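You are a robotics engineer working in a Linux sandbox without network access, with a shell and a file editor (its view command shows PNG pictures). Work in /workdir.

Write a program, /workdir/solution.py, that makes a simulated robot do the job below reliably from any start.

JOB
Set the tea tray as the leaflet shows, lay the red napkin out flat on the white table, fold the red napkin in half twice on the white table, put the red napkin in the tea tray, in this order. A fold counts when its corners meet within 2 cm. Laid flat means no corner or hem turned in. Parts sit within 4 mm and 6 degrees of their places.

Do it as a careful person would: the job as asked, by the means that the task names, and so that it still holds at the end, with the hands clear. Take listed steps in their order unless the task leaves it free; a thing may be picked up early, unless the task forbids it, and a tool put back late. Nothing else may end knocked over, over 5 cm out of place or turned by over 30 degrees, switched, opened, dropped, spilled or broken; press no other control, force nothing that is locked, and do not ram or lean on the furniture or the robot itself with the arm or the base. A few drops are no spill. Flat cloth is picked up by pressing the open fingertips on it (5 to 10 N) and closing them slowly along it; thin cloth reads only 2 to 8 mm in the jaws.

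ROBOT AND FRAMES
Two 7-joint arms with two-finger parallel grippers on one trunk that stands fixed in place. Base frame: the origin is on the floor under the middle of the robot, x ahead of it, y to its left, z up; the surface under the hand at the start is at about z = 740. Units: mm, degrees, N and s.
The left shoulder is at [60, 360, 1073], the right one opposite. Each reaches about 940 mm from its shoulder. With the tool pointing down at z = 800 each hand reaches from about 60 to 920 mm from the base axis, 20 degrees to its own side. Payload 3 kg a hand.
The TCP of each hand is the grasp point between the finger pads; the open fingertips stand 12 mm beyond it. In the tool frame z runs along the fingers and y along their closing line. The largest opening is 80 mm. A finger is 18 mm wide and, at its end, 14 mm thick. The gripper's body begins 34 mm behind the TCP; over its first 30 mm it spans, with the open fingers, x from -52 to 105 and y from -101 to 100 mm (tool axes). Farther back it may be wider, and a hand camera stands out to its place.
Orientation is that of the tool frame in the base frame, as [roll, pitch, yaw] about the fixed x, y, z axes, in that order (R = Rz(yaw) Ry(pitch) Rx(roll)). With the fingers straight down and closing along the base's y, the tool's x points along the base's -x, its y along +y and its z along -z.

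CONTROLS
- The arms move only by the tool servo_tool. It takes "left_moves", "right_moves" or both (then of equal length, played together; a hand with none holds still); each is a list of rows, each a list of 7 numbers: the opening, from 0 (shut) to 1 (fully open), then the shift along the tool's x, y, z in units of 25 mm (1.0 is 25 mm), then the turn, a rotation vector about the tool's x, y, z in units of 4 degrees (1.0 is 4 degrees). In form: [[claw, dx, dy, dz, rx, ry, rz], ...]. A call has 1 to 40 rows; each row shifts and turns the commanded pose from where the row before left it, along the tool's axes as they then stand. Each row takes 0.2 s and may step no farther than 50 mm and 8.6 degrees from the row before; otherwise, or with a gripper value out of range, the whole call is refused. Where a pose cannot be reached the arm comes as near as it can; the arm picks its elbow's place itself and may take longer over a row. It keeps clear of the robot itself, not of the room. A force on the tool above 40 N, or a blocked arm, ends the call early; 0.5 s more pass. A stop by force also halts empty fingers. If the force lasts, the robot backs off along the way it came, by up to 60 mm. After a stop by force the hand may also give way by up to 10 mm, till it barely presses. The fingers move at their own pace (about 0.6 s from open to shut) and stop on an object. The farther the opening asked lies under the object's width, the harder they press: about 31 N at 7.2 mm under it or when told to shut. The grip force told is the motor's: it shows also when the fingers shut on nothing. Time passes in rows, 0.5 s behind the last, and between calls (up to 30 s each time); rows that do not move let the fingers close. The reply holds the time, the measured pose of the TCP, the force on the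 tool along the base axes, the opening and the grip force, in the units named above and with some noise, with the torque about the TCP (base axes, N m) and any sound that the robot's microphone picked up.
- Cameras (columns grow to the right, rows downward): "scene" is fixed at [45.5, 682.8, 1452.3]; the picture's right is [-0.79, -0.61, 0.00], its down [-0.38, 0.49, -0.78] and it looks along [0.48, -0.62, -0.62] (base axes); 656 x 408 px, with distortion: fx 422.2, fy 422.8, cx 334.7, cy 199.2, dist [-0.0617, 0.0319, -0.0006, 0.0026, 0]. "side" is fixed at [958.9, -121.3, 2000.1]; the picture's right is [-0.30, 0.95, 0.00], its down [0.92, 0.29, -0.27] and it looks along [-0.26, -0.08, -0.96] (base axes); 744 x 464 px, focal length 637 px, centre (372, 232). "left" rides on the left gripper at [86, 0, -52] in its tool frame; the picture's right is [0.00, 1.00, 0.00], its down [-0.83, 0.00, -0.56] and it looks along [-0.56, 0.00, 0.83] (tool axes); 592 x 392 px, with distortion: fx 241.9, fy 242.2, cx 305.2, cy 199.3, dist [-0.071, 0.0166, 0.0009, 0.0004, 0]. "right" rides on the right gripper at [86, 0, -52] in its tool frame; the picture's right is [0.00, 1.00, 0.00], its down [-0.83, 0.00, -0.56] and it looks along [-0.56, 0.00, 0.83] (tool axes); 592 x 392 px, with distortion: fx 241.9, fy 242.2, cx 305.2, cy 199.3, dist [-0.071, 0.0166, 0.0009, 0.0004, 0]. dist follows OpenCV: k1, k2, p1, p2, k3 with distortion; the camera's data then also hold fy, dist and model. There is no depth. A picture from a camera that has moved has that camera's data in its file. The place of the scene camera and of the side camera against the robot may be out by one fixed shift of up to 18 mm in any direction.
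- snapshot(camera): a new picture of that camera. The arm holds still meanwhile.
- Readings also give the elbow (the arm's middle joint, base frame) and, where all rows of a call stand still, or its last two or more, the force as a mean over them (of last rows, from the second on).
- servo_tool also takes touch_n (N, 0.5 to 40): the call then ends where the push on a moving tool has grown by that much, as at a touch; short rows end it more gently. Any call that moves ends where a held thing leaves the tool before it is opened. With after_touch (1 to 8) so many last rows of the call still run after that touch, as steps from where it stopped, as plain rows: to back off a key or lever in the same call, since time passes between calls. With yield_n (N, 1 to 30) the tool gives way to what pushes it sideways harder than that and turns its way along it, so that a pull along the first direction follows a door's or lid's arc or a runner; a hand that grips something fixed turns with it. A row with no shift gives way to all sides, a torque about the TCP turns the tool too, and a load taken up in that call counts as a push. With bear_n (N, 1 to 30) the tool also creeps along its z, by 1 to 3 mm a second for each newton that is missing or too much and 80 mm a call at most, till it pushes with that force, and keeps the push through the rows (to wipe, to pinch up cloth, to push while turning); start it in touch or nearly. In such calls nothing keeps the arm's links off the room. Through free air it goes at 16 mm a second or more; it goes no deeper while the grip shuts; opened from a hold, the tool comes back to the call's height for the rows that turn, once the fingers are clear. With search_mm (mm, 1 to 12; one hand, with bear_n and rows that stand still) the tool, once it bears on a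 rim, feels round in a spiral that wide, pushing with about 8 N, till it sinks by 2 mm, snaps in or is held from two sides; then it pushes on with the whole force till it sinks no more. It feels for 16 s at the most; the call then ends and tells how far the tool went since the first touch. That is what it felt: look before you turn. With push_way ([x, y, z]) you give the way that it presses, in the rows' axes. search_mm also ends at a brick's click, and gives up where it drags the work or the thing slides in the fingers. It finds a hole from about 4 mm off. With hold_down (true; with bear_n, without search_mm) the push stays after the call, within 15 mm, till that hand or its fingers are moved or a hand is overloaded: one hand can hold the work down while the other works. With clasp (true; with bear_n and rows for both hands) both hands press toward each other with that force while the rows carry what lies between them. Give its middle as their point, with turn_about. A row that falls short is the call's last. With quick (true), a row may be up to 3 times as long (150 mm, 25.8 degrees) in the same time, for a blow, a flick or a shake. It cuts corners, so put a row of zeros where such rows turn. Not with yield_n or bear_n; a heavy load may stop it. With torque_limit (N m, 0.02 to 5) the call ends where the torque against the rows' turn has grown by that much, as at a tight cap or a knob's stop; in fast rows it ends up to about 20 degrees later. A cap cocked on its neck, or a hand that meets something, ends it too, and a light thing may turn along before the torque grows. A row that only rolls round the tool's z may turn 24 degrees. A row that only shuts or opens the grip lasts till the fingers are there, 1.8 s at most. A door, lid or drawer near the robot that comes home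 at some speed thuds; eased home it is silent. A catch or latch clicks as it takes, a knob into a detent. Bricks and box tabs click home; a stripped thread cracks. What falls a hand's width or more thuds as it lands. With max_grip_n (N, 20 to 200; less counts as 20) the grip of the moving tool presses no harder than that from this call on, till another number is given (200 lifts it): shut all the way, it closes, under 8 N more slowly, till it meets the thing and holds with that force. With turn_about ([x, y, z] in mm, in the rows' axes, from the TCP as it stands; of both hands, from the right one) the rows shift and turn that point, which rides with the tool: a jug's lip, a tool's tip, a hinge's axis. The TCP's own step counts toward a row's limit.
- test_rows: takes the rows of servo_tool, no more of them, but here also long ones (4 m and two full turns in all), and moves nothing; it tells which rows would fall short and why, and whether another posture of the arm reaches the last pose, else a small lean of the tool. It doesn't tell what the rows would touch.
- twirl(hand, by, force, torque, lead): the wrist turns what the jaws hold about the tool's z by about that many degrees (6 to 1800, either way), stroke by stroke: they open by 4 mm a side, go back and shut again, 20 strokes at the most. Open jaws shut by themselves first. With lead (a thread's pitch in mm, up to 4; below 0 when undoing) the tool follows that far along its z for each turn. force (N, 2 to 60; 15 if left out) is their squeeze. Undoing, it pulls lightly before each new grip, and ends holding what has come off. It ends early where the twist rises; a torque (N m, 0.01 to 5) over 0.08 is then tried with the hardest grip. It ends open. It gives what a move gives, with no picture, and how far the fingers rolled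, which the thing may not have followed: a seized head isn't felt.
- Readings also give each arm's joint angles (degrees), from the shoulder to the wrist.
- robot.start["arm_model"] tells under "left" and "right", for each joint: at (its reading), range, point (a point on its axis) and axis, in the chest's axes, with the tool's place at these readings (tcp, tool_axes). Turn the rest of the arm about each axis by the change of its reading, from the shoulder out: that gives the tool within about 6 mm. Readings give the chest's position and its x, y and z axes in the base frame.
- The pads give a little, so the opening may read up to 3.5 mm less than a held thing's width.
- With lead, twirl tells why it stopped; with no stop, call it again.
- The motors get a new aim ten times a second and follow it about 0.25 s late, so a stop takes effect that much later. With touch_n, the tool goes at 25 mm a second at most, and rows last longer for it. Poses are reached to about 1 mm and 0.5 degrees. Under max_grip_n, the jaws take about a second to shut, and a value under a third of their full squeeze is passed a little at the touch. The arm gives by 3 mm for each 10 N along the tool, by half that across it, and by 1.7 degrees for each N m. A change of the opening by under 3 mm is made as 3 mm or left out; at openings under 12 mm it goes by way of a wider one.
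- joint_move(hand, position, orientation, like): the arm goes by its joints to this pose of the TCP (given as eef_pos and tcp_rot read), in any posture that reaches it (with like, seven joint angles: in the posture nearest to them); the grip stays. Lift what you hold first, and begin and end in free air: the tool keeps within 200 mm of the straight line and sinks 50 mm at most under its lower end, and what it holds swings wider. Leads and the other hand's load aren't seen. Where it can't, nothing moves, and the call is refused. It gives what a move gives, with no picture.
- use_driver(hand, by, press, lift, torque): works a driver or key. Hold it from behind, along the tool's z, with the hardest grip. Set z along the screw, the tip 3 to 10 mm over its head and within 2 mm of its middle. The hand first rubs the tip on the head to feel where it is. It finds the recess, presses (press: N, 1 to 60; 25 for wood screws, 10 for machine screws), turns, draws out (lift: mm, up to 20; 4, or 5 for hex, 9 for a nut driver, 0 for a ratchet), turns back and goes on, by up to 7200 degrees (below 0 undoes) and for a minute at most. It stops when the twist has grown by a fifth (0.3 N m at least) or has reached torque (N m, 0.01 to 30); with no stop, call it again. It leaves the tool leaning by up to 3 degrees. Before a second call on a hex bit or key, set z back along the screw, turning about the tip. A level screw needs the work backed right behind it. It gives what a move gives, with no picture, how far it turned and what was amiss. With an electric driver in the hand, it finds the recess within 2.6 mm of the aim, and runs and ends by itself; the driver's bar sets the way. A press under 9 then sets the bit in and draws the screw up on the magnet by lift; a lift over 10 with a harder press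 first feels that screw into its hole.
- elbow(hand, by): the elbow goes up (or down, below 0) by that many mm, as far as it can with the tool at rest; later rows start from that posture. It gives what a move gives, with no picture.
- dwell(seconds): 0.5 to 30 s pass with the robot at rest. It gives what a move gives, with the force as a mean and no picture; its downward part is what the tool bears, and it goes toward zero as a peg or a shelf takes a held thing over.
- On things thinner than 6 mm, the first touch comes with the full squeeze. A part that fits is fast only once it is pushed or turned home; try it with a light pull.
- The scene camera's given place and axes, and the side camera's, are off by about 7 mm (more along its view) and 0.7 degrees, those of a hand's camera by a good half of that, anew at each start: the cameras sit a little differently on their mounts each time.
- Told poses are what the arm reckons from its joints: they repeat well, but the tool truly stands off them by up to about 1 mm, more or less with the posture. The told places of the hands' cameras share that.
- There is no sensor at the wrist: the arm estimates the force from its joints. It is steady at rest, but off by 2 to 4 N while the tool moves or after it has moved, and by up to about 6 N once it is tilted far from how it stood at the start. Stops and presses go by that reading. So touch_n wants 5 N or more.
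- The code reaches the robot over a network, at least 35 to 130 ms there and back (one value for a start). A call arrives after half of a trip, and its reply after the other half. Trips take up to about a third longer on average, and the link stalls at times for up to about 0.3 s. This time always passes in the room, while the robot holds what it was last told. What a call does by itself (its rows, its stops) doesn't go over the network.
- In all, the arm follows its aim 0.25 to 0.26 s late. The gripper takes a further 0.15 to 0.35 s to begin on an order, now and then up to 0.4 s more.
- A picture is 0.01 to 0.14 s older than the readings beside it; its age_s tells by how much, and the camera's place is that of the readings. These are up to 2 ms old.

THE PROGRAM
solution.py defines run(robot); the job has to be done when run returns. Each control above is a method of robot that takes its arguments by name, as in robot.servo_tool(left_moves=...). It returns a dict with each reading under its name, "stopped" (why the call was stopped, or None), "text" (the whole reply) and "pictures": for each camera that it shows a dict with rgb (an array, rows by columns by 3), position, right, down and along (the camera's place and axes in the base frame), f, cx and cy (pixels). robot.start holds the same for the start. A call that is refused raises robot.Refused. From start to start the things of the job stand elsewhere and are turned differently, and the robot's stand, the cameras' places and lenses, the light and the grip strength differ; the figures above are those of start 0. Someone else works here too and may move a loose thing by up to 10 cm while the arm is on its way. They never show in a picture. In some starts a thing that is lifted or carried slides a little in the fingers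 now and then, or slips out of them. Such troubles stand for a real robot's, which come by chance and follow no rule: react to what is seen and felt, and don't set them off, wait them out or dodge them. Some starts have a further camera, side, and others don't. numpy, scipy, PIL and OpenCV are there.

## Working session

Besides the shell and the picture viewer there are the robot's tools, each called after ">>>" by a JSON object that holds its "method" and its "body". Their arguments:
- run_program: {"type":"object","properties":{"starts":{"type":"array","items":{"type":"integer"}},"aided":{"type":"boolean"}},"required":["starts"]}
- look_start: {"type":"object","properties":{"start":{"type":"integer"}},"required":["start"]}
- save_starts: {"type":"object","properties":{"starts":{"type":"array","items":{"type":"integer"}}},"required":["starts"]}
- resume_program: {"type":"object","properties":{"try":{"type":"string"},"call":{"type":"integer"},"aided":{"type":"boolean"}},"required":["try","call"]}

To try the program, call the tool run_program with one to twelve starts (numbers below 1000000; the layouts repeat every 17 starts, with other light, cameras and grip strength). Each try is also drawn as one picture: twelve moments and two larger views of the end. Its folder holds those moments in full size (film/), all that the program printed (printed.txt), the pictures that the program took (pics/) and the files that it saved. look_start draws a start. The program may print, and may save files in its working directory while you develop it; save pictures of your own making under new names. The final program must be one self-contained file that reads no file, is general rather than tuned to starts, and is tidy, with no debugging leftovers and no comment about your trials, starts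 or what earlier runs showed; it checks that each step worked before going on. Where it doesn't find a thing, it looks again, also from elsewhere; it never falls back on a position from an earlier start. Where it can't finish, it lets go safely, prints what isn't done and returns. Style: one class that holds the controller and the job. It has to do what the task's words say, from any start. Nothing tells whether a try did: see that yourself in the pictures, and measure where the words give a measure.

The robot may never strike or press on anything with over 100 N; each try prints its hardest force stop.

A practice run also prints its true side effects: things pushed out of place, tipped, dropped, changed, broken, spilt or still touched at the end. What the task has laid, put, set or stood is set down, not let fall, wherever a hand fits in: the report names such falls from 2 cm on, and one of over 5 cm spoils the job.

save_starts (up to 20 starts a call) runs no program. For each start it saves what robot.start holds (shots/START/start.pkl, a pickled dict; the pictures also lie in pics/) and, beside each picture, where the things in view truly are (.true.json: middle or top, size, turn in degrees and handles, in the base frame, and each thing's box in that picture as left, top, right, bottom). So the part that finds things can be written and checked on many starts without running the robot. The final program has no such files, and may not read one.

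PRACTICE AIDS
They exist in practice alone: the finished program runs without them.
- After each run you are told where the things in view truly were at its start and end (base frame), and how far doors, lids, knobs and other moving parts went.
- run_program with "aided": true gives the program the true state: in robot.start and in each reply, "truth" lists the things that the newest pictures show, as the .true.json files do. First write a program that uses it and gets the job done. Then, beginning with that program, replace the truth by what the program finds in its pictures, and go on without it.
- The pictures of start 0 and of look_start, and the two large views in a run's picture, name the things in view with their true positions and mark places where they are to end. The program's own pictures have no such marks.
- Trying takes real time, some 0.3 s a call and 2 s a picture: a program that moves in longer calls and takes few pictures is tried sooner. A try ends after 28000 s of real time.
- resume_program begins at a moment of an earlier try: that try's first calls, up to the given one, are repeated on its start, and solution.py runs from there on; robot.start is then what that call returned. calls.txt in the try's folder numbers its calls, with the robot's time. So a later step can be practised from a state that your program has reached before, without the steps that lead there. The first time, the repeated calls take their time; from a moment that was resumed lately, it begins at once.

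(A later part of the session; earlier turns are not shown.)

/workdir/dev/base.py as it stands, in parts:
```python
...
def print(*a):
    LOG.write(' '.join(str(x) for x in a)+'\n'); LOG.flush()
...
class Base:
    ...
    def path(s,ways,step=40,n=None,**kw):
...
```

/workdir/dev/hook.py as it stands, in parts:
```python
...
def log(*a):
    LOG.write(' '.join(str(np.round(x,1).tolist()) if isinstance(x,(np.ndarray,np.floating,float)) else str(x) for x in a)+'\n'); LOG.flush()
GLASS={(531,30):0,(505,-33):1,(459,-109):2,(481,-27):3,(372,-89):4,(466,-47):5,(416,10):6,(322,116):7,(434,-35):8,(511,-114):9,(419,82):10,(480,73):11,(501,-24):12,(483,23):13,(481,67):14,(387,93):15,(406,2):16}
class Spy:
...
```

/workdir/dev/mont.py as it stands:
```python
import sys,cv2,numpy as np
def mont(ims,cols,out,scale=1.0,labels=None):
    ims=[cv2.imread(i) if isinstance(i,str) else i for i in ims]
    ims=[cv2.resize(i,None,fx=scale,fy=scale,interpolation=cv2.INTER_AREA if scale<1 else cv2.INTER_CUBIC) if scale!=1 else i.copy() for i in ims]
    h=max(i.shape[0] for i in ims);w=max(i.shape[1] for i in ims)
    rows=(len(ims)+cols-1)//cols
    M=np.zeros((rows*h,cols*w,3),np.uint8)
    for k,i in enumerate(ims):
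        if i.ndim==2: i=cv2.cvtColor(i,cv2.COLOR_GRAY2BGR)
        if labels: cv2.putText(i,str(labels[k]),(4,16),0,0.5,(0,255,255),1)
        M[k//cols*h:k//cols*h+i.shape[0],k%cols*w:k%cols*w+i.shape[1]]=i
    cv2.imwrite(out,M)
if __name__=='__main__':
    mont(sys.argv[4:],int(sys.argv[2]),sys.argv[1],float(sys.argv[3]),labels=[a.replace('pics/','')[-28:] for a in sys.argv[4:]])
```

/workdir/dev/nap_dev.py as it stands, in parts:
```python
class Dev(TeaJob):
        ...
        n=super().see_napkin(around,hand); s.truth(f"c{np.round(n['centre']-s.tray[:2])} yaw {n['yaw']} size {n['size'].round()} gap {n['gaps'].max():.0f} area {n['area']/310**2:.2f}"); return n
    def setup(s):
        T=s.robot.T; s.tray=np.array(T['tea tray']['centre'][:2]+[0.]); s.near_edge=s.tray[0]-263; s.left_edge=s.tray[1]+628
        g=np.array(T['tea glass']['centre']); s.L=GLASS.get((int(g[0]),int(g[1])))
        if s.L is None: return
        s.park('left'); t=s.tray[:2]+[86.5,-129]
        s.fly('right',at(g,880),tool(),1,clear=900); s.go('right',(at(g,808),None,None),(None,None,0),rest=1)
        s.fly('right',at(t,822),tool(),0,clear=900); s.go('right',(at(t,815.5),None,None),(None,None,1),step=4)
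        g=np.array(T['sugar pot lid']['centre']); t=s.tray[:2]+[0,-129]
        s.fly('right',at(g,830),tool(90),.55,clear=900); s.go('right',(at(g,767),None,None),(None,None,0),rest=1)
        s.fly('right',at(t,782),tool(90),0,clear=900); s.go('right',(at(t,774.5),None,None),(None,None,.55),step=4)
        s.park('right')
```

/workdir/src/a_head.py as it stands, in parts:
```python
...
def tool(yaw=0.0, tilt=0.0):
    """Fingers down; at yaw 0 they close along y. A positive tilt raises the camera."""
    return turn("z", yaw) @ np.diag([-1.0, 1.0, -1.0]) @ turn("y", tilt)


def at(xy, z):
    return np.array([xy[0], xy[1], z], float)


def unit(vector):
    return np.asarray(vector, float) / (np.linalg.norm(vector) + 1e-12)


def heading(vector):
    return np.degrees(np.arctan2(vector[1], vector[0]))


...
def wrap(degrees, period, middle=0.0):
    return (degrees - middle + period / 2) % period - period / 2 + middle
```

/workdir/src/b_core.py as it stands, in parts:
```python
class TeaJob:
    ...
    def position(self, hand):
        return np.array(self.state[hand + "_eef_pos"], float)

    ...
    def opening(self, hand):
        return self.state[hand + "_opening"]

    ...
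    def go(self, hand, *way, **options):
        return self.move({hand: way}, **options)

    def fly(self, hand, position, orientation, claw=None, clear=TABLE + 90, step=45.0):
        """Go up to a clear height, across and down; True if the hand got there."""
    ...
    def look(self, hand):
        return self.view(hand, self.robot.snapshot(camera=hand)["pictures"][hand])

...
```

```bash
cd /workdir; for s in 2 4 6 8 12 16; do echo == $s; grep -E "^(NAP|VAR|PINCH|HOLD|ERR|TEST)|STOP|TEXT" runs/008_start$s/log.txt | cut -c1-190; done
```

```text
== 2
  #8 [24] setup right n=16 [677.9, -441.5, 800.6] [-179.4, -0.1, -90.0] F [-0.5, -0.6, 1.2] open 16.4 STOP stopped in row 15 (right hand): the force on the tool passed its limit at 40 N (the
NAP c[  7. 448.] yaw -6.5 size [296. 297.] gap 76 area 0.72 [[37, 400, 1], [168, 578, 1], [-32, 423, 1], [-155, 318, 1]] open 0.7 top 765.0 
NAP c[-46. 395.] yaw 7.0 size [311. 296.] gap 76 area 0.74 [[-12, 355, 1], [86, 560, 1], [-89, 359, 1], [-183, 233, 1]] open 0.7 top 766.0 
NAP c[-63. 416.] yaw 5.5 size [315. 301.] gap 68 area 0.78 [[-30, 374, 1], [76, 577, 1], [-124, 402, 1], [-203, 251, 1]] open 0.8 top 767.0 
NAP c[-90. 445.] yaw 0.0 size [310. 310.] gap 68 area 0.80 [[-56, 399, 1], [63, 596, 1], [-154, 448, 1], [-237, 286, 1]] open 0.8 top 767.0 
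NAP c[-59. 393.] yaw 1.5 size [314. 302.] gap 67 area 0.81 [[-24, 345, 1], [92, 545, 1], [-122, 394, 1], [-213, 237, 1]] open 0.8 top 767.0 
NAP c[-71. 414.] yaw 1.0 size [319. 308.] gap 62 area 0.84 [[-41, 364, 1], [84, 559, 1], [-152, 439, 1], [-227, 256, 1]] open 0.8 top 766.0 
NAP c[-54. 397.] yaw -1.0 size [319. 305.] gap 58 area 0.87 [[2, 313, 1], [105, 540, 1], [-134, 425, 1], [-215, 246, 1]] open 0.8 top 769.0 
NAP c[-59. 408.] yaw -2.5 size [315. 315.] gap 45 area 0.92 [[-4, 316, 1], [103, 545, 1], [-151, 490, 7], [-220, 256, 1]] open 0.9 top 769.0 
NAP c[-59. 405.] yaw -4.0 size [314. 317.] gap 40 area 0.96 [[82, 236, 2], [103, 545, 1], [-151, 490, 9], [-220, 256, 1]] open 0.9 top 767.0 
NAP c[-59. 405.] yaw -4.0 size [315. 318.] gap 9 area 0.99 [[82, 236, 2], [103, 545, 1], [-209, 565, 1], [-220, 256, 1]] open 1.0 top 746.0 
NAP flat [[82, 236, 2], [103, 545, 1], [-209, 565, 1], [-220, 256, 1]] open 1.0 top 746.0 
PINCH [0.0, 0.0]
NAP mid [[83, 235, 2], [103, 545, 1], [-205, 564, 1], [-216, 256, 1]] open 1.0 top 745.0 
NAP end [[83, 235, 2], [103, 545, 1], [-205, 564, 1], [-216, 256, 1]] open 1.0 top 745.0 
HOLD [0.0, 0.0]
NAP c[-60. 405.] yaw -3.5 size [312. 319.] gap 10 area 0.98 [[83, 235, 2], [103, 545, 1], [-205, 564, 1], [-216, 256, 1]] open 1.0 top 745.0 
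NAP fold1 [[83, 235, 2], [103, 545, 1], [-205, 564, 1], [-216, 256, 1]] open 1.0 top 745.0 
ERR1 [-299.0, 21.0] [-308.0, 19.0]
PINCH [1.8]
NAP mid [[93, 230, 2], [91, 370, 74], [-117, 560, 1], [-211, 266, 1]] open 0.7 top 829.0 
NAP end [[95, 229, 2], [89, 283, 2], [-81, 525, 1], [-211, 267, 1]] open 0.6 top 767.0 
HOLD [1.8]
NAP c[-41. 382.] yaw -7.0 size [321. 272.] gap 105 area 0.63 [[94, 229, 2], [96, 277, 7], [-81, 525, 1], [-211, 267, 1]] open 0.6 top 766.0 
NAP fold2 [[94, 229, 2], [96, 277, 7], [-81, 525, 1], [-211, 267, 1]] open 0.6 top 766.0 
ERR2 [[119.5, -95.5], [121.5, -47.5], [-55.5, 200.5], [-185.5, -57.5]] 343.9
== 4
  #8 [26] setup right n=15 [576.1, -441.1, 801.0] [-179.8, 0.1, -90.1] F [-1.2, -1.1, 2.7] open 16.3 STOP stopped in row 14 (right hand): the force on the tool passed its limit at 40 N (the 
  #9 [28] setup right n=10 [581.2, -439.7, 794.2] [-173.0, 0.2, -90.2] F [-0.5, -0.4, 2.3] open 44.4 STOP stopped in row 8 (right hand): the force on the tool passed its limit at 40 N (the r
NAP c[  8. 401.] yaw 2.5 size [295. 298.] gap 76 area 0.72 [[48, 358, 1], [149, 553, 1], [-24, 368, 1], [-128, 245, 1]] open 0.7 top 765.0 
NAP c[-44. 390.] yaw 6.0 size [309. 301.] gap 76 area 0.74 [[-8, 348, 1], [94, 554, 1], [-84, 356, 1], [-176, 225, 1]] open 0.7 top 766.0 
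NAP c[-61. 412.] yaw 6.0 size [316. 303.] gap 64 area 0.79 [[-26, 369, 1], [80, 573, 1], [-125, 407, 1], [-197, 243, 1]] open 0.8 top 769.0 
NAP c[-77. 425.] yaw 2.5 size [313. 310.] gap 64 area 0.82 [[-38, 382, 1], [73, 583, 1], [-185, 447, 1], [-214, 260, 1]] open 0.8 top 766.0 
NAP c[-53. 408.] yaw 3.0 size [318. 303.] gap 53 area 0.86 [[3, 332, 1], [97, 563, 1], [-162, 429, 1], [-199, 246, 1]] open 0.8 top 766.0 
NAP c[-72. 436.] yaw -1.0 size [318. 306.] gap 50 area 0.87 [[-24, 355, 1], [91, 579, 1], [-186, 481, 1], [-227, 284, 1]] open 0.8 top 767.0 
NAP c[-53. 418.] yaw -2.0 size [316. 311.] gap 48 area 0.92 [[101, 254, 1], [109, 564, 1], [-166, 462, 1], [-208, 267, 1]] open 0.9 top 767.0 
NAP c[-67. 445.] yaw -7.0 size [317. 313.] gap 41 area 0.94 [[72, 268, 1], [107, 576, 1], [-189, 520, 1], [-233, 305, 1]] open 0.9 top 766.0 
NAP c[-66. 388.] yaw 0.0 size [315. 310.] gap 40 area 0.93 [[93, 230, 1], [91, 540, 1], [-194, 450, 1], [-217, 234, 1]] open 0.9 top 766.0 
NAP c[-72. 408.] yaw -3.5 size [316. 319.] gap 10 area 0.99 [[77, 237, 1], [95, 546, 1], [-215, 561, 23], [-229, 256, 1]] open 1.0 top 763.0 
NAP flat [[77, 237, 1], [95, 546, 1], [-215, 561, 23], [-229, 256, 1]] open 1.0 top 763.0 
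PINCH [0.0, 0.0]
NAP mid [[77, 237, 1], [95, 546, 1], [-213, 570, 1], [-229, 259, 1]] open 1.0 top 745.0 
NAP end [[77, 237, 1], [95, 546, 1], [-213, 570, 1], [-229, 259, 1]] open 1.0 top 745.0 
HOLD [0.0, 0.0]
NAP c[-72. 409.] yaw -4.0 size [317. 318.] gap 10 area 0.99 [[77, 237, 1], [95, 546, 1], [-213, 570, 1], [-229, 259, 1]] open 1.0 top 745.0 
NAP fold1 [[77, 237, 1], [95, 546, 1], [-213, 570, 1], [-229, 259, 1]] open 1.0 top 745.0 
ERR1 [-306.0, 22.0] [-308.0, 24.0]
NAP c[-69. 408.] yaw 31.0 size [354. 274.] gap 45 area 0.79 [[-150, 198, 1], [116, 358, 1], [26, 592, 1], [-253, 452, 1]] open 0.8 top 766.0 
PINCH [1.5, 1.5]
NAP mid [[2, 288, 140], [114, 350, 1], [5, 606, 1], [-94, 532, 127]] open 0.5 top 891.0 
NAP end [[80, 336, 13], [114, 350, 1], [6, 607, 1], [-16, 570, 2]] open 0.4 top 781.0 
HOLD [1.5, 1.5]
NAP c[ -2. 450.] yaw 17.5 size [157. 317.] gap 34 area 0.40 [[80, 329, 8], [114, 350, 1], [6, 607, 1], [-18, 570, 5]] open 0.4 top 781.0 
NAP fold2 [[80, 329, 8], [114, 350, 1], [6, 607, 1], [-18, 570, 5]] open 0.4 top 781.0 
ERR2 [[34.5, -135.0], [68.5, -114.0], [-39.5, 143.0], [-63.5, 106.0]] 287.7
== 6
  #8 [24] setup right n=15 [627.7, -341.4, 800.5] [-179.8, 0.0, -89.9] F [-2.4, -0.2, 4.9] open 16.2 STOP stopped in row 14 (right hand): the force on the tool passed its limit at 40 N (the 
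NAP c[-81. 426.] yaw 6.0 size [291. 294.] gap 75 area 0.70 [[-41, 390, 1], [46, 591, 1], [-113, 395, 1], [-209, 263, 1]] open 0.7 top 765.0 
NAP c[-95. 435.] yaw 3.5 size [298. 311.] gap 65 area 0.75 [[-54, 404, 1], [42, 604, 1], [-151, 437, 1], [-220, 269, 1]] open 0.8 top 769.0 
NAP c[-56. 401.] yaw 4.5 size [305. 299.] gap 68 area 0.76 [[-17, 358, 1], [84, 564, 1], [-111, 397, 1], [-199, 239, 1]] open 0.8 top 768.0 
NAP c[-65. 412.] yaw 2.5 size [307. 307.] gap 63 area 0.80 [[-30, 373, 1], [80, 576, 1], [-153, 433, 1], [-207, 250, 1]] open 0.8 top 768.0 
NAP c[-37. 389.] yaw 3.0 size [310. 299.] gap 56 area 0.82 [[11, 321, 1], [110, 547, 1], [-124, 408, 1], [-184, 229, 1]] open 0.8 top 768.0 
NAP c[-50. 410.] yaw 0.5 size [315. 302.] gap 52 area 0.85 [[-12, 337, 1], [105, 558, 1], [-154, 452, 1], [-207, 255, 1]] open 0.8 top 768.0 
NAP c[-27. 390.] yaw 0.5 size [313. 299.] gap 48 area 0.86 [[34, 279, 28], [129, 536, 1], [-129, 432, 1], [-180, 237, 1]] open 0.9 top 768.0 
NAP c[-39. 412.] yaw -2.5 size [310. 313.] gap 41 area 0.92 [[108, 247, 1], [121, 556, 1], [-151, 487, 3], [-196, 260, 1]] open 0.9 top 765.0 
NAP c[-42. 414.] yaw -3.5 size [313. 313.] gap 10 area 0.96 [[105, 248, 1], [121, 556, 1], [-184, 571, 14], [-201, 265, 1]] open 1.0 top 754.0 
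NAP c[-64. 407.] yaw 0.0 size [310. 314.] gap 10 area 0.96 [[91, 250, 1], [91, 557, 1], [-216, 557, 14], [-217, 252, 1]] open 1.0 top 754.0 
NAP flat [[91, 250, 1], [91, 557, 1], [-216, 557, 14], [-217, 252, 1]] open 1.0 top 754.0 
TEST out every row is in reach
TEST out10 every row is in reach
TEST out20 every row is in reach
PINCH [0.0, 0.0]
NAP mid [[88, 250, 1], [90, 559, 1], [-217, 562, 10], [-217, 255, 1]] open 1.0 top 750.0 
NAP end [[88, 250, 1], [90, 559, 1], [-217, 562, 10], [-217, 255, 1]] open 1.0 top 750.0 
HOLD [0.0, 0.0]
NAP c[-65. 409.] yaw -0.5 size [310. 314.] gap 10 area 0.95 [[88, 250, 1], [90, 559, 1], [-217, 562, 10], [-217, 255, 1]] open 1.0 top 750.0 
NAP fold1 [[88, 250, 1], [90, 559, 1], [-217, 562, 10], [-217, 255, 1]] open 1.0 top 750.0 
ERR1 [-305.0, 5.0] [-307.0, 3.0]
PINCH [1.2]
NAP mid [[95, 261, 1], [-1, 404, 54], [-96, 513, 9], [-212, 259, 1]] open 0.6 top 870.0 
NAP end [[98, 265, 1], [9, 351, 2], [-85, 488, 9], [-211, 259, 1]] open 0.5 top 767.0 
HOLD [1.2]
NAP c[-60. 376.] yaw 2.0 size [313. 221.] gap 86 area 0.51 [[100, 271, 1], [8, 355, 2], [-89, 490, 9], [-208, 258, 1]] open 0.5 top 771.0 
NAP fold2 [[100, 271, 1], [8, 355, 2], [-89, 490, 9], [-208, 258, 1]] open 0.5 top 771.0 
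ERR2 [[147.2, -72.5], [55.2, 11.5], [-41.8, 146.5], [-160.8, -85.5]] 308.3
== 8
  #8 [24] setup right n=15 [627.0, -342.6, 801.6] [179.9, 0.2, -90.2] F [-2.2, 1.3, 3.0] open 16.5 STOP stopped in row 14 (right hand): the force on the tool passed its limit at 40 N (the re
  #9 [26] setup right n=10 [631.0, -340.8, 795.6] [-174.2, 0.6, -90.7] F [1.5, -1.3, 0.3] open 44.4 STOP stopped in row 8 (right hand): the force on the tool passed its limit at 41 N (the re
NAP c[  9. 389.] yaw 2.0 size [293. 292.] gap 74 area 0.70 [[46, 343, 1], [152, 536, 1], [-25, 356, 1], [-133, 235, 1]] open 0.7 top 765.0 
NAP c[-40. 390.] yaw 8.5 size [304. 296.] gap 74 area 0.72 [[-3, 349, 1], [90, 554, 1], [-79, 354, 1], [-164, 216, 1]] open 0.7 top 766.0 
NAP c[-61. 415.] yaw 9.5 size [310. 297.] gap 67 area 0.75 [[-24, 371, 1], [69, 579, 1], [-115, 396, 1], [-190, 237, 1]] open 0.8 top 768.0 
NAP c[-88. 443.] yaw 7.5 size [315. 298.] gap 65 area 0.78 [[-53, 396, 1], [51, 598, 1], [-149, 439, 1], [-225, 269, 1]] open 0.8 top 768.0 
NAP c[-60. 394.] yaw 0.0 size [312. 294.] gap 66 area 0.78 [[-27, 342, 1], [98, 534, 1], [-117, 395, 1], [-220, 242, 1]] open 0.8 top 768.0 
NAP c[-71. 415.] yaw -2.0 size [315. 303.] gap 61 area 0.81 [[-42, 359, 1], [93, 545, 1], [-146, 444, 1], [-236, 264, 1]] open 0.8 top 765.0 
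NAP c[-54. 399.] yaw -5.0 size [316. 301.] gap 58 area 0.84 [[-19, 299, 1], [118, 520, 1], [-126, 431, 1], [-226, 257, 1]] open 0.8 top 765.0 
NAP c[-68. 426.] yaw -7.0 size [316. 308.] gap 51 area 0.87 [[-41, 319, 1], [108, 540, 1], [-142, 484, 1], [-244, 287, 1]] open 0.9 top 765.0 
NAP c[-70. 431.] yaw -7.5 size [319. 310.] gap 50 area 0.91 [[-44, 323, 1], [108, 540, 1], [-197, 603, 1], [-249, 294, 1]] open 0.9 top 763.0 
NAP c[-57. 412.] yaw -10.5 size [313. 312.] gap 10 area 0.96 [[67, 224, 1], [125, 525, 1], [-180, 589, 1], [-234, 282, 1]] open 1.0 top 747.0 
NAP c[-66. 406.] yaw -3.5 size [311. 313.] gap 10 area 0.96 [[78, 233, 1], [99, 541, 1], [-211, 566, 1], [-225, 255, 1]] open 1.0 top 747.0 
NAP flat [[78, 233, 1], [99, 541, 1], [-211, 566, 1], [-225, 255, 1]] open 1.0 top 747.0 
PINCH [0.0, 8.7]
NAP mid [[94, 227, 1], [76, 537, 1], [-195, 438, 1], [-60, 257, 100]] open 0.7 top 866.0 
NAP end [[108, 215, 1], [75, 523, 1], [-157, 417, 1], [31, 249, 8]] open 0.6 top 768.0 
HOLD [0.0, 2.1]
NAP c[-27. 364.] yaw 6.0 size [237. 317.] gap 83 area 0.56 [[108, 213, 1], [75, 523, 1], [-157, 417, 1], [28, 246, 6]] open 0.6 top 768.0 
NAP fold1 [[108, 213, 1], [75, 523, 1], [-157, 417, 1], [28, 246, 6]] open 0.6 top 768.0 
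ERR1 [-80.0, 33.0] [-232.0, -106.0]
NAP c[-67. 410.] yaw 8.5 size [325. 225.] gap 70 area 0.54 [[-214, 271, 1], [95, 315, 1], [-4, 533, 1], [-189, 341, 4]] open 0.6 top 773.0 
PINCH [0.0, 1.8]
NAP mid [[-45, 300, 129], [87, 306, 1], [-23, 530, 1], [-69, 355, 98]] open 0.4 top 869.0 
NAP end [[49, 314, 20], [91, 307, 1], [-29, 530, 1], [70, 389, 12]] open 0.3 top 802.0 
HOLD [0.0, 1.8]
NAP c[ -0. 415.] yaw 7.0 size [159. 235.] gap 38 area 0.29 [[63, 319, 34], [91, 308, 1], [-34, 529, 1], [69, 388, 14]] open 0.3 top 799.0 
NAP fold2 [[63, 319, 34], [91, 308, 1], [-34, 529, 1], [69, 388, 14]] open 0.3 top 799.0 
ERR2 [[15.8, -67.0], [43.8, -78.0], [-81.2, 143.0], [21.8, 2.0]] 253.9
== 12
  #8 [22] setup right n=16 [429.8, -122.8, 899.2] [-179.9, 0.0, -89.8] F [-0.4, 2.0, -1.5] open 0.0 STOP stopped in row 4 (right hand): the held thing left the tool; the commanded pose is no
NAP c[ 23. 416.] yaw -8.5 size [285. 286.] gap 72 area 0.66 [[53, 375, 1], [191, 545, 1], [-16, 399, 1], [-144, 299, 1]] open 0.7 top 765.0 
NAP c[-48. 393.] yaw 5.0 size [297. 287.] gap 73 area 0.68 [[-14, 358, 1], [92, 559, 1], [-90, 365, 1], [-187, 239, 1]] open 0.7 top 766.0 
NAP c[-55. 399.] yaw 4.0 size [298. 295.] gap 62 area 0.73 [[-18, 364, 1], [88, 567, 1], [-126, 406, 2], [-191, 240, 1]] open 0.8 top 768.0 
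NAP c[-72. 415.] yaw 0.5 size [297. 304.] gap 61 area 0.75 [[-34, 382, 1], [79, 579, 1], [-154, 443, 1], [-211, 261, 1]] open 0.8 top 767.0 
NAP c[-59. 409.] yaw 2.0 size [301. 297.] gap 57 area 0.83 [[103, 265, 1], [90, 571, 1], [-141, 432, 1], [-207, 255, 1]] open 0.9 top 766.0 
NAP c[-67. 422.] yaw 0.5 size [301. 302.] gap 49 area 0.86 [[90, 273, 1], [87, 579, 1], [-166, 470, 1], [-217, 269, 1]] open 0.9 top 765.0 
NAP c[-73. 429.] yaw -1.0 size [302. 302.] gap 7 area 0.91 [[81, 276, 1], [86, 582, 1], [-226, 590, 1], [-226, 280, 1]] open 1.0 top 745.0 
NAP c[-67. 410.] yaw 0.0 size [302. 302.] gap 8 area 0.91 [[90, 258, 1], [88, 565, 1], [-220, 568, 1], [-221, 260, 1]] open 1.0 top 746.0 
NAP flat [[90, 258, 1], [88, 565, 1], [-220, 568, 1], [-221, 260, 1]] open 1.0 top 746.0 
PINCH [0.0, 1.7]
NAP mid [[123, 251, 1], [56, 552, 1], [-215, 423, 5], [-52, 258, 106]] open 0.7 top 870.0 
NAP end [[153, 253, 1], [51, 543, 1], [-181, 388, 2], [36, 259, 2]] open 0.6 top 763.0 
HOLD [0.0, 1.7]
NAP c[-24. 353.] yaw 19.5 size [257. 304.] gap 92 area 0.59 [[153, 252, 1], [51, 543, 1], [-181, 388, 2], [23, 260, 2]] open 0.6 top 770.0 
NAP fold1 [[153, 252, 1], [51, 543, 1], [-181, 388, 2], [23, 260, 2]] open 0.6 top 770.0 
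ERR1 [-130.0, 8.0] [-232.0, -155.0]
PINCH [0.0]
NAP mid [[153, 256, 1], [53, 543, 1], [-182, 387, 2], [23, 261, 2]] open 0.6 top 770.0 
NAP end [[153, 256, 1], [53, 543, 1], [-182, 387, 2], [23, 261, 2]] open 0.6 top 770.0 
HOLD [0.0]
NAP c[-25. 354.] yaw 19.0 size [263. 300.] gap 95 area 0.60 [[153, 256, 1], [53, 543, 1], [-182, 387, 2], [23, 261, 2]] open 0.6 top 770.0 
NAP fold2 [[153, 256, 1], [53, 543, 1], [-182, 387, 2], [23, 261, 2]] open 0.6 top 770.0 
ERR2 [[141.2, -105.8], [41.2, 181.2], [-193.8, 25.2], [11.2, -100.8]] 359.7
== 16
  #8 [25] setup right n=16 [628.3, -340.4, 800.7] [-179.8, 0.0, -89.6] F [-1.7, 1.3, 1.9] open 16.5 STOP stopped in row 15 (right hand): the force on the tool passed its limit at 40 N (the r
NAP c[-15. 426.] yaw 3.0 size [295. 296.] gap 75 area 0.71 [[23, 383, 1], [125, 578, 1], [-48, 394, 1], [-154, 271, 1]] open 0.7 top 765.0 
NAP c[-48. 395.] yaw 0.0 size [304. 302.] gap 80 area 0.73 [[-18, 347, 1], [100, 545, 1], [-90, 362, 1], [-198, 243, 1]] open 0.7 top 766.0 
NAP c[-61. 409.] yaw 1.5 size [308. 307.] gap 67 area 0.79 [[-27, 364, 1], [90, 563, 1], [-123, 412, 1], [-206, 251, 1]] open 0.8 top 768.0 
NAP c[-78. 435.] yaw 0.0 size [314. 309.] gap 64 area 0.82 [[-46, 387, 1], [80, 580, 1], [-156, 460, 1], [-230, 278, 1]] open 0.8 top 765.0 
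NAP c[-64. 421.] yaw 0.0 size [314. 308.] gap 60 area 0.87 [[-1, 314, 1], [93, 566, 1], [-140, 444, 1], [-220, 266, 1]] open 0.8 top 765.0 
NAP c[-79. 443.] yaw -1.0 size [315. 311.] gap 49 area 0.89 [[-18, 335, 1], [82, 584, 1], [-173, 490, 1], [-236, 289, 1]] open 0.9 top 765.0 
NAP c[-63. 391.] yaw -0.5 size [311. 310.] gap 52 area 0.89 [[6, 278, 9], [96, 535, 1], [-155, 435, 1], [-219, 237, 1]] open 0.9 top 765.0 
NAP c[-72. 405.] yaw -3.0 size [314. 314.] gap 9 area 0.98 [[75, 240, 1], [93, 544, 1], [-220, 564, 1], [-232, 256, 1]] open 1.0 top 747.0 
NAP flat [[75, 240, 1], [93, 544, 1], [-220, 564, 1], [-232, 256, 1]] open 1.0 top 747.0 
PINCH [0.0, 0.0]
NAP mid [[73, 243, 1], [88, 550, 1], [-219, 567, 1], [-232, 258, 1]] open 1.0 top 746.0 
NAP end [[73, 243, 1], [88, 550, 1], [-219, 567, 1], [-232, 258, 1]] open 1.0 top 746.0 
HOLD [0.0, 0.0]
NAP c[-75. 408.] yaw -2.5 size [312. 315.] gap 9 area 0.97 [[73, 243, 1], [88, 550, 1], [-219, 567, 1], [-232, 258, 1]] open 1.0 top 746.0 
NAP fold1 [[73, 243, 1], [88, 550, 1], [-219, 567, 1], [-232, 258, 1]] open 1.0 top 746.0 
ERR1 [-305.0, 15.0] [-307.0, 17.0]
NAP c[-80. 407.] yaw 20.5 size [317. 306.] gap 52 area 0.82 [[-174, 210, 5], [110, 312, 1], [0, 601, 1], [-260, 430, 1]] open 0.8 top 760.0 
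PINCH [2.0, 3.0]
NAP mid [[-31, 269, 100], [101, 306, 1], [-12, 600, 1], [-118, 523, 101]] open 0.5 top 869.0 
NAP end [[54, 301, 4], [104, 308, 1], [0, 603, 1], [-48, 565, 2]] open 0.4 top 762.0 
HOLD [2.0, 2.2]
NAP c[-15. 437.] yaw 17.5 size [144. 322.] gap 15 area 0.44 [[46, 300, 4], [96, 304, 1], [0, 604, 1], [-18, 551, 35]] open 0.5 top 775.0 
NAP fold2 [[46, 300, 4], [96, 304, 1], [0, 604, 1], [-18, 551, 35]] open 0.5 top 775.0 
ERR2 [[15.0, -139.8], [65.0, -135.8], [-31.0, 164.2], [-49.0, 111.2]] 315.0
```

```bash
cd /workdir; grep -n -B3 "NAP flat" runs/008_start16/log.txt | cut -c1-100; grep -E "^ *(5[0-9]|6[0-2])[ :]" runs/008_start16/calls.txt | cut -c1-90 | head -14
sed -i 's/    def setup(s):/    def resumed(s):\n        s.robot.snapshot(camera="side"); T=s.robot.T; s.tray=np.array(T["tea tray"]["centre"][:2]+[0.]); s.near_edge=s.tray[0]-263; s.left_edge=s.tray[1]+628\n        s.claw={h:min(1,s.opening(h)\/80) for h in HANDS}\n    def now(s,tag):\n        s.robot.snapshot(camera="side"); return s.truth(tag)\n    def setup(s):/; s/t=s.tray\[:2\]+\[0,-129\]/t=s.tray[:2]+[-86.5,-129]/' dev/nap_dev.py
python3 - <<'E'
import re
p='/workdir/dev/hook.py'; t=open(p).read()
t=t.replace("str(np.round(x,1).tolist()) if isinstance(x,(np.ndarray,np.floating,float))","str(np.round(x,1).tolist()) if isinstance(x,(np.ndarray,np.floating))")
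open(p,'w').write(t)
E
cat > dev/e8.py <<'E'
def run(robot):
    s=Dev(Spy(robot)); s.resumed(); h='left'
    P=[(28,12,14,7,4,0),(36,12,14,7,4,0),(44,12,14,7,4,0),(56,12,14,7,4,0),(36,12,14,10,4,0),(36,12,14,7,10,0),(36,12,25,7,4,0),(36,20,14,7,4,0),(44,6,14,7,4,0),(44,12,14,4,4,0),(36,16,0,7,4,45),(48,16,0,7,4,45)]
    for w,tail,side,N,rows,diag in P:
        out=[]
        for ci,cu,cv in((2,1,3),(1,0,2)):
            C=s.now(''); u=unit(C[cu]-C[ci]); v=unit(C[cv]-C[ci])
            if diag: u=unit(u+v)
            g=C[ci]+u*(tail+w/2)+v*side; Q=tool(wrap(heading(u)+90,180,-20))
            s.fly(h,at(g,772),Q,w/80,clear=790); s.go(h,(at(g,757),None,None),rest=0)
            s.go(h,(None,None,None),(None,None,0),least=[5,rows],rest=2,bear_n=N); o=s.opening(h); z=s.position(h)[2]
            s.go(h,(at(g,775),None,None)); s.robot.tag=f' {w},{tail},{side},{N},{rows},{diag}'; s.look(h)
            out+=[o,s.opening(h),z]
            s.go(h,(at(g,758),None,None),(None,None,w/80),(None,None,None),(at(g,790),None,None),rest=0)
        log('PIN',w,tail,side,N,rows,diag,out)
E
cat src/a_head.py src/b_core.py src/e_flat.py dev/hook.py dev/nap_dev.py dev/e8.py > solution.py
```

```text
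52-  #45 [100] see_napkin/see_napkin left n=11 [531.3, 196.4, 1075.9] [-179.9, -9.7, 179.8] F [-0.1,
53-  #46 snap left 8 see_napkin/see_napkin/lay_flat
54-NAP c[-72. 405.] yaw -3.0 size [314. 314.] gap 9 area 0.98 [[75, 240, 1], [93, 544, 1], [-220, 56
55:NAP flat [[75, 240, 1], [93, 544, 1], [-220, 564, 1], [-232, 256, 1]] open 1.0 top 747.0 
50 114.2 s servo_tool
51 117.9 s servo_tool
52 118.0 s snapshot
53 118.1 s snapshot
54 121.1 s servo_tool
55 121.1 s snapshot
56 121.2 s snapshot
57 123.6 s servo_tool
58 128.0 s servo_tool
59 131.3 s servo_tool
60 131.4 s snapshot
61 134.0 s servo_tool
62 134.8 s servo_tool
```

>>> {"method": "resume_program", "body": {"try": "008_start16", "call": 46, "aided": true}}

```text
start 16: the program ran to its end; ended at 409 s after 169 calls; force stops 4, the hardest at 40 N; side effects: none; picture: runs/009_start16/film.png
truly, at the start (base frame, mm): tea glass middle [406.0, 2.0, 784.0], turned 94.0 degrees; tea infuser middle [416.0, -468.0, 776.0], turned -29.0 degrees; sugar pot middle [425.0, -294.0, 768.0], turned 115.0 degrees; sugar pot lid middle [407.0, -94.0, 756.0], turned 47.0 degrees; milk jug middle [382.0, -188.0, 774.0], turned -86.0 degrees; red napkin middle [613.0, 210.0, 744.0], its own corners [[648.0, 173.0, 741.0], [750.0, 368.0, 741.0], [577.0, 184.0, 741.0], [471.0, 61.0, 741.0]], 71% lying open; white table top [675.0, -117.0, 740.0], turned 90.0 degrees; tea tray top [625.0, -162.0, 747.0], turned -90.0 degrees; tea tray middle [625.0, -210.0, 750.0], turned -90.0 degrees; pizza box lid flap middle [558.0, 540.0, 741.0], turned to 0.0 degrees (shut 90.0, open 0.0)
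truly, at the end (base frame, mm): tea glass middle [716.0, -339.0, 791.0], turned 98.0 degrees; tea infuser middle [416.0, -468.0, 776.0], turned -29.0 degrees; sugar pot middle [425.0, -294.0, 768.0], turned 115.0 degrees; sugar pot lid middle [628.0, -340.0, 763.0], turned 49.0 degrees; milk jug middle [382.0, -188.0, 774.0], turned -86.0 degrees; red napkin middle [537.0, 326.0, 743.0], its own corners [[742.0, 298.0, 741.0], [615.0, 430.0, 710.0], [344.0, 401.0, 741.0], [487.0, 123.0, 741.0]], 80% lying open; white table top [675.0, -117.0, 740.0], turned 90.0 degrees; tea tray top [626.0, -162.0, 747.0], turned -90.0 degrees; pizza box lid flap middle [558.0, 540.0, 741.0], turned to 0.0 degrees (shut 90.0, open 0.0); pizza box lid middle [558.0, 663.0, 741.0], turned to 0.0 degrees (shut 90.0, open 0.0); pizza box left lid wing middle [675.0, 659.0, 741.0], turned to 0.0 degrees (shut 90.0, open 0.0); pizza box right lid wing middle [440.0, 659.0, 741.0], turned to 0.0 degrees (shut 90.0, open 0.0); tea tray middle [626.0, -210.0, 750.0], turned -90.0 degrees
truly, parts that move: pizza box lid flap turns from 90 (shut) to 0 (open) degrees: 0 at the start, 0 to 0 on the way, 0 at the end; pizza box right lid wing turns from 90 (shut) to 0 (open) degrees: 0 at the start, 0 to 0 on the way, 0 at the end; pizza box lid turns from 90 (shut) to 0 (open) degrees: 0 at the start, 0 to 0 on the way, 0 at the end; pizza box left lid wing turns from 90 (shut) to 0 (open) degrees: 0 at the start, 0 to 0 on the way, 0 at the end; pizza box left back ear turns from 90 (shut) to 0 (open) degrees: 0 at the start, 0 to 0 on the way, 0 at the end; pizza box back wall turns from 90 (shut) to 0 (open) degrees: -0 at the start, -0 to -0 on the way, -0 at the end
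```

```bash
cd /workdir; d=$(ls -d runs/009*); echo $d; grep -E "^PIN|STOP" $d/log.txt | cut -c1-170; grep NAP $d/log.txt | tail -1
cat > dev/pk.py <<'E'
import sys,pickle,glob,cv2,numpy as np
sys.path.insert(0,'/workdir/dev')
from mont import mont
def load(a):
    r,s=a.split('_'); f=open(glob.glob(f'/workdir/runs/{int(r):03d}_*start{s}*/log.pks')[0],'rb'); L=[]
    while 1:
        try: L.append(pickle.load(f))
        except EOFError: return L
if __name__=='__main__':
    # pk.py run_start[,..] cols scale  sel(cam or tag substring or index list) [crop x0,x1,y0,y1]
    ims=[];lab=[]
    for a in sys.argv[1].split(','):
        L=load(a); sel=sys.argv[4]
        if sel[0].isdigit() or sel[0]=='-': ids=[i%len(L) for p in sel.split(',') for i in (range(*map(int,p.split(':'))) if ':' in p else [int(p)])]
        else: ids=[i for i,x in enumerate(L) if sel in x[0]+' '+x[1]]
        for i in ids:
            c,t,r,l=L[i]; im=r['pictures'][c]['rgb'][:,:,::-1].copy()
            if len(sys.argv)>5: x0,x1,y0,y1=map(int,sys.argv[5].split(',')); im=im[y0:y1,x0:x1].copy()
            im=np.clip(im*(220/np.percentile(im,99)),0,255).astype(np.uint8)
            ims.append(im); lab.append(f'{a.split("_")[1]}:{i} {t[-22:]}')
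    mont(ims,int(sys.argv[2]),'/workdir/v/a.png',float(sys.argv[3]),lab); print(len(ims))
E
python3 dev/pk.py 9_16 6 1 left 175,435,200,392
```

```text
runs/009_start16
PIN 28 12 14 7 4 0 [0.0, 0.0, np.float64(753.6), 0.0, 0.0, np.float64(753.5)]
PIN 36 12 14 7 4 0 [2.2, 2.2, np.float64(753.6), 2.2, 2.2, np.float64(753.8)]
PIN 44 12 14 7 4 0 [2.2, 2.2, np.float64(753.5), 4.2, 2.0, np.float64(753.6)]
PIN 56 12 14 7 4 0 [2.0, 2.0, np.float64(753.9), 2.2, 2.2, np.float64(753.7)]
PIN 36 12 14 10 4 0 [2.2, 2.2, np.float64(753.8), 2.2, 2.2, np.float64(753.5)]
PIN 36 12 14 7 10 0 [2.0, 2.0, np.float64(753.8), 2.2, 2.2, np.float64(753.8)]
PIN 36 12 25 7 4 0 [2.0, 2.0, np.float64(753.5), 2.0, 2.0, np.float64(753.8)]
  #103 [298]  left n=11 [386.8, 358.5, 753.8] [179.8, 0.0, 103.2] F [-1.6, -2.1, 4.9] open 26.0 STOP stopped in row 6 (left hand): the force on the tool passed its limit 
PIN 36 20 14 7 4 0 [26.0, 0.0, np.float64(753.8), 2.0, 2.0, np.float64(753.4)]
PIN 44 6 14 7 4 0 [2.2, 2.2, np.float64(754.2), 2.2, 2.2, np.float64(753.5)]
PIN 44 12 14 4 4 0 [3.8, 2.0, np.float64(755.2), 2.8, 2.8, np.float64(753.6)]
  #145 [369]  left n=11 [364.8, 366.4, 753.8] [-179.8, 0.2, -116.8] F [-0.1, -1.6, -0.3] open 36.0 STOP stopped in row 5 (left hand): the force on the tool passed its lim
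PIN 36 16 0 7 4 45 [36.0, 0.0, np.float64(753.8), 3.0, 2.8, np.float64(753.8)]
  #159 [389]  left n=11 [373.4, 374.7, 754.1] [180.0, -0.2, -118.1] F [0.4, -2.5, 0.3] open 46.8 STOP stopped in row 5 (left hand): the force on the tool passed its limit
PIN 48 16 0 7 4 45 [46.8, 0.0, np.float64(754.1), 4.0, 3.2, np.float64(753.7)]
NAP  [[110, 495, 1], [-13, 641, -28], [-289, 603, 1], [-148, 322, 1]] open 0.82 top 768.0 
24
```

View /workdir/v/a.png

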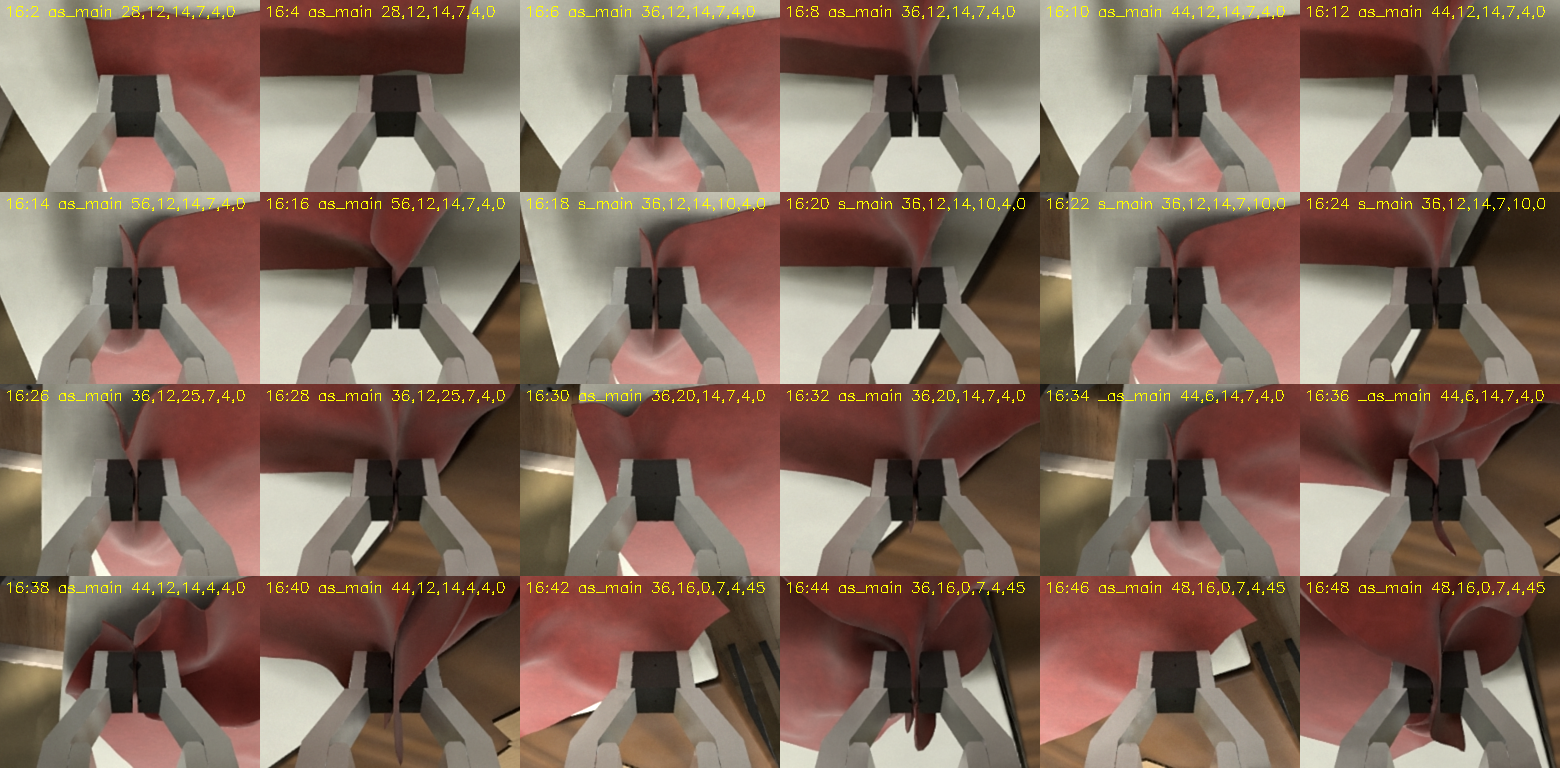

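```bash
cd /workdir; for s in 4 6 8 12 2 16; do grep -B3 "NAP flat" runs/008_start$s/log.txt | grep snap; done; python3 - <<'E'
import sys; sys.path.insert(0,'dev')
from pk import *
ims=[]
for s in (4,6,8,12,2,16):
    L=load(f'8_{s}'); x=[x for x in L if 'lay_flat' in x[1]][-1]
    im=x[2]['pictures']['left']['rgb'][20:280,160:450,::-1].astype(float); ims.append(np.clip(im*(250/np.percentile(im,95))*1.3,0,255).astype(np.uint8))
mont(ims,3,'v/a.png',1.8)
E
```

```text
  #54 snap left 10 see_napkin/see_napkin/lay_flat
  #52 snap left 9 see_napkin/see_napkin/lay_flat
  #60 snap left 11 see_napkin/see_napkin/lay_flat
  #48 snap left 8 see_napkin/see_napkin/lay_flat
  #54 snap left 10 see_napkin/see_napkin/lay_flat
  #46 snap left 8 see_napkin/see_napkin/lay_flat
```

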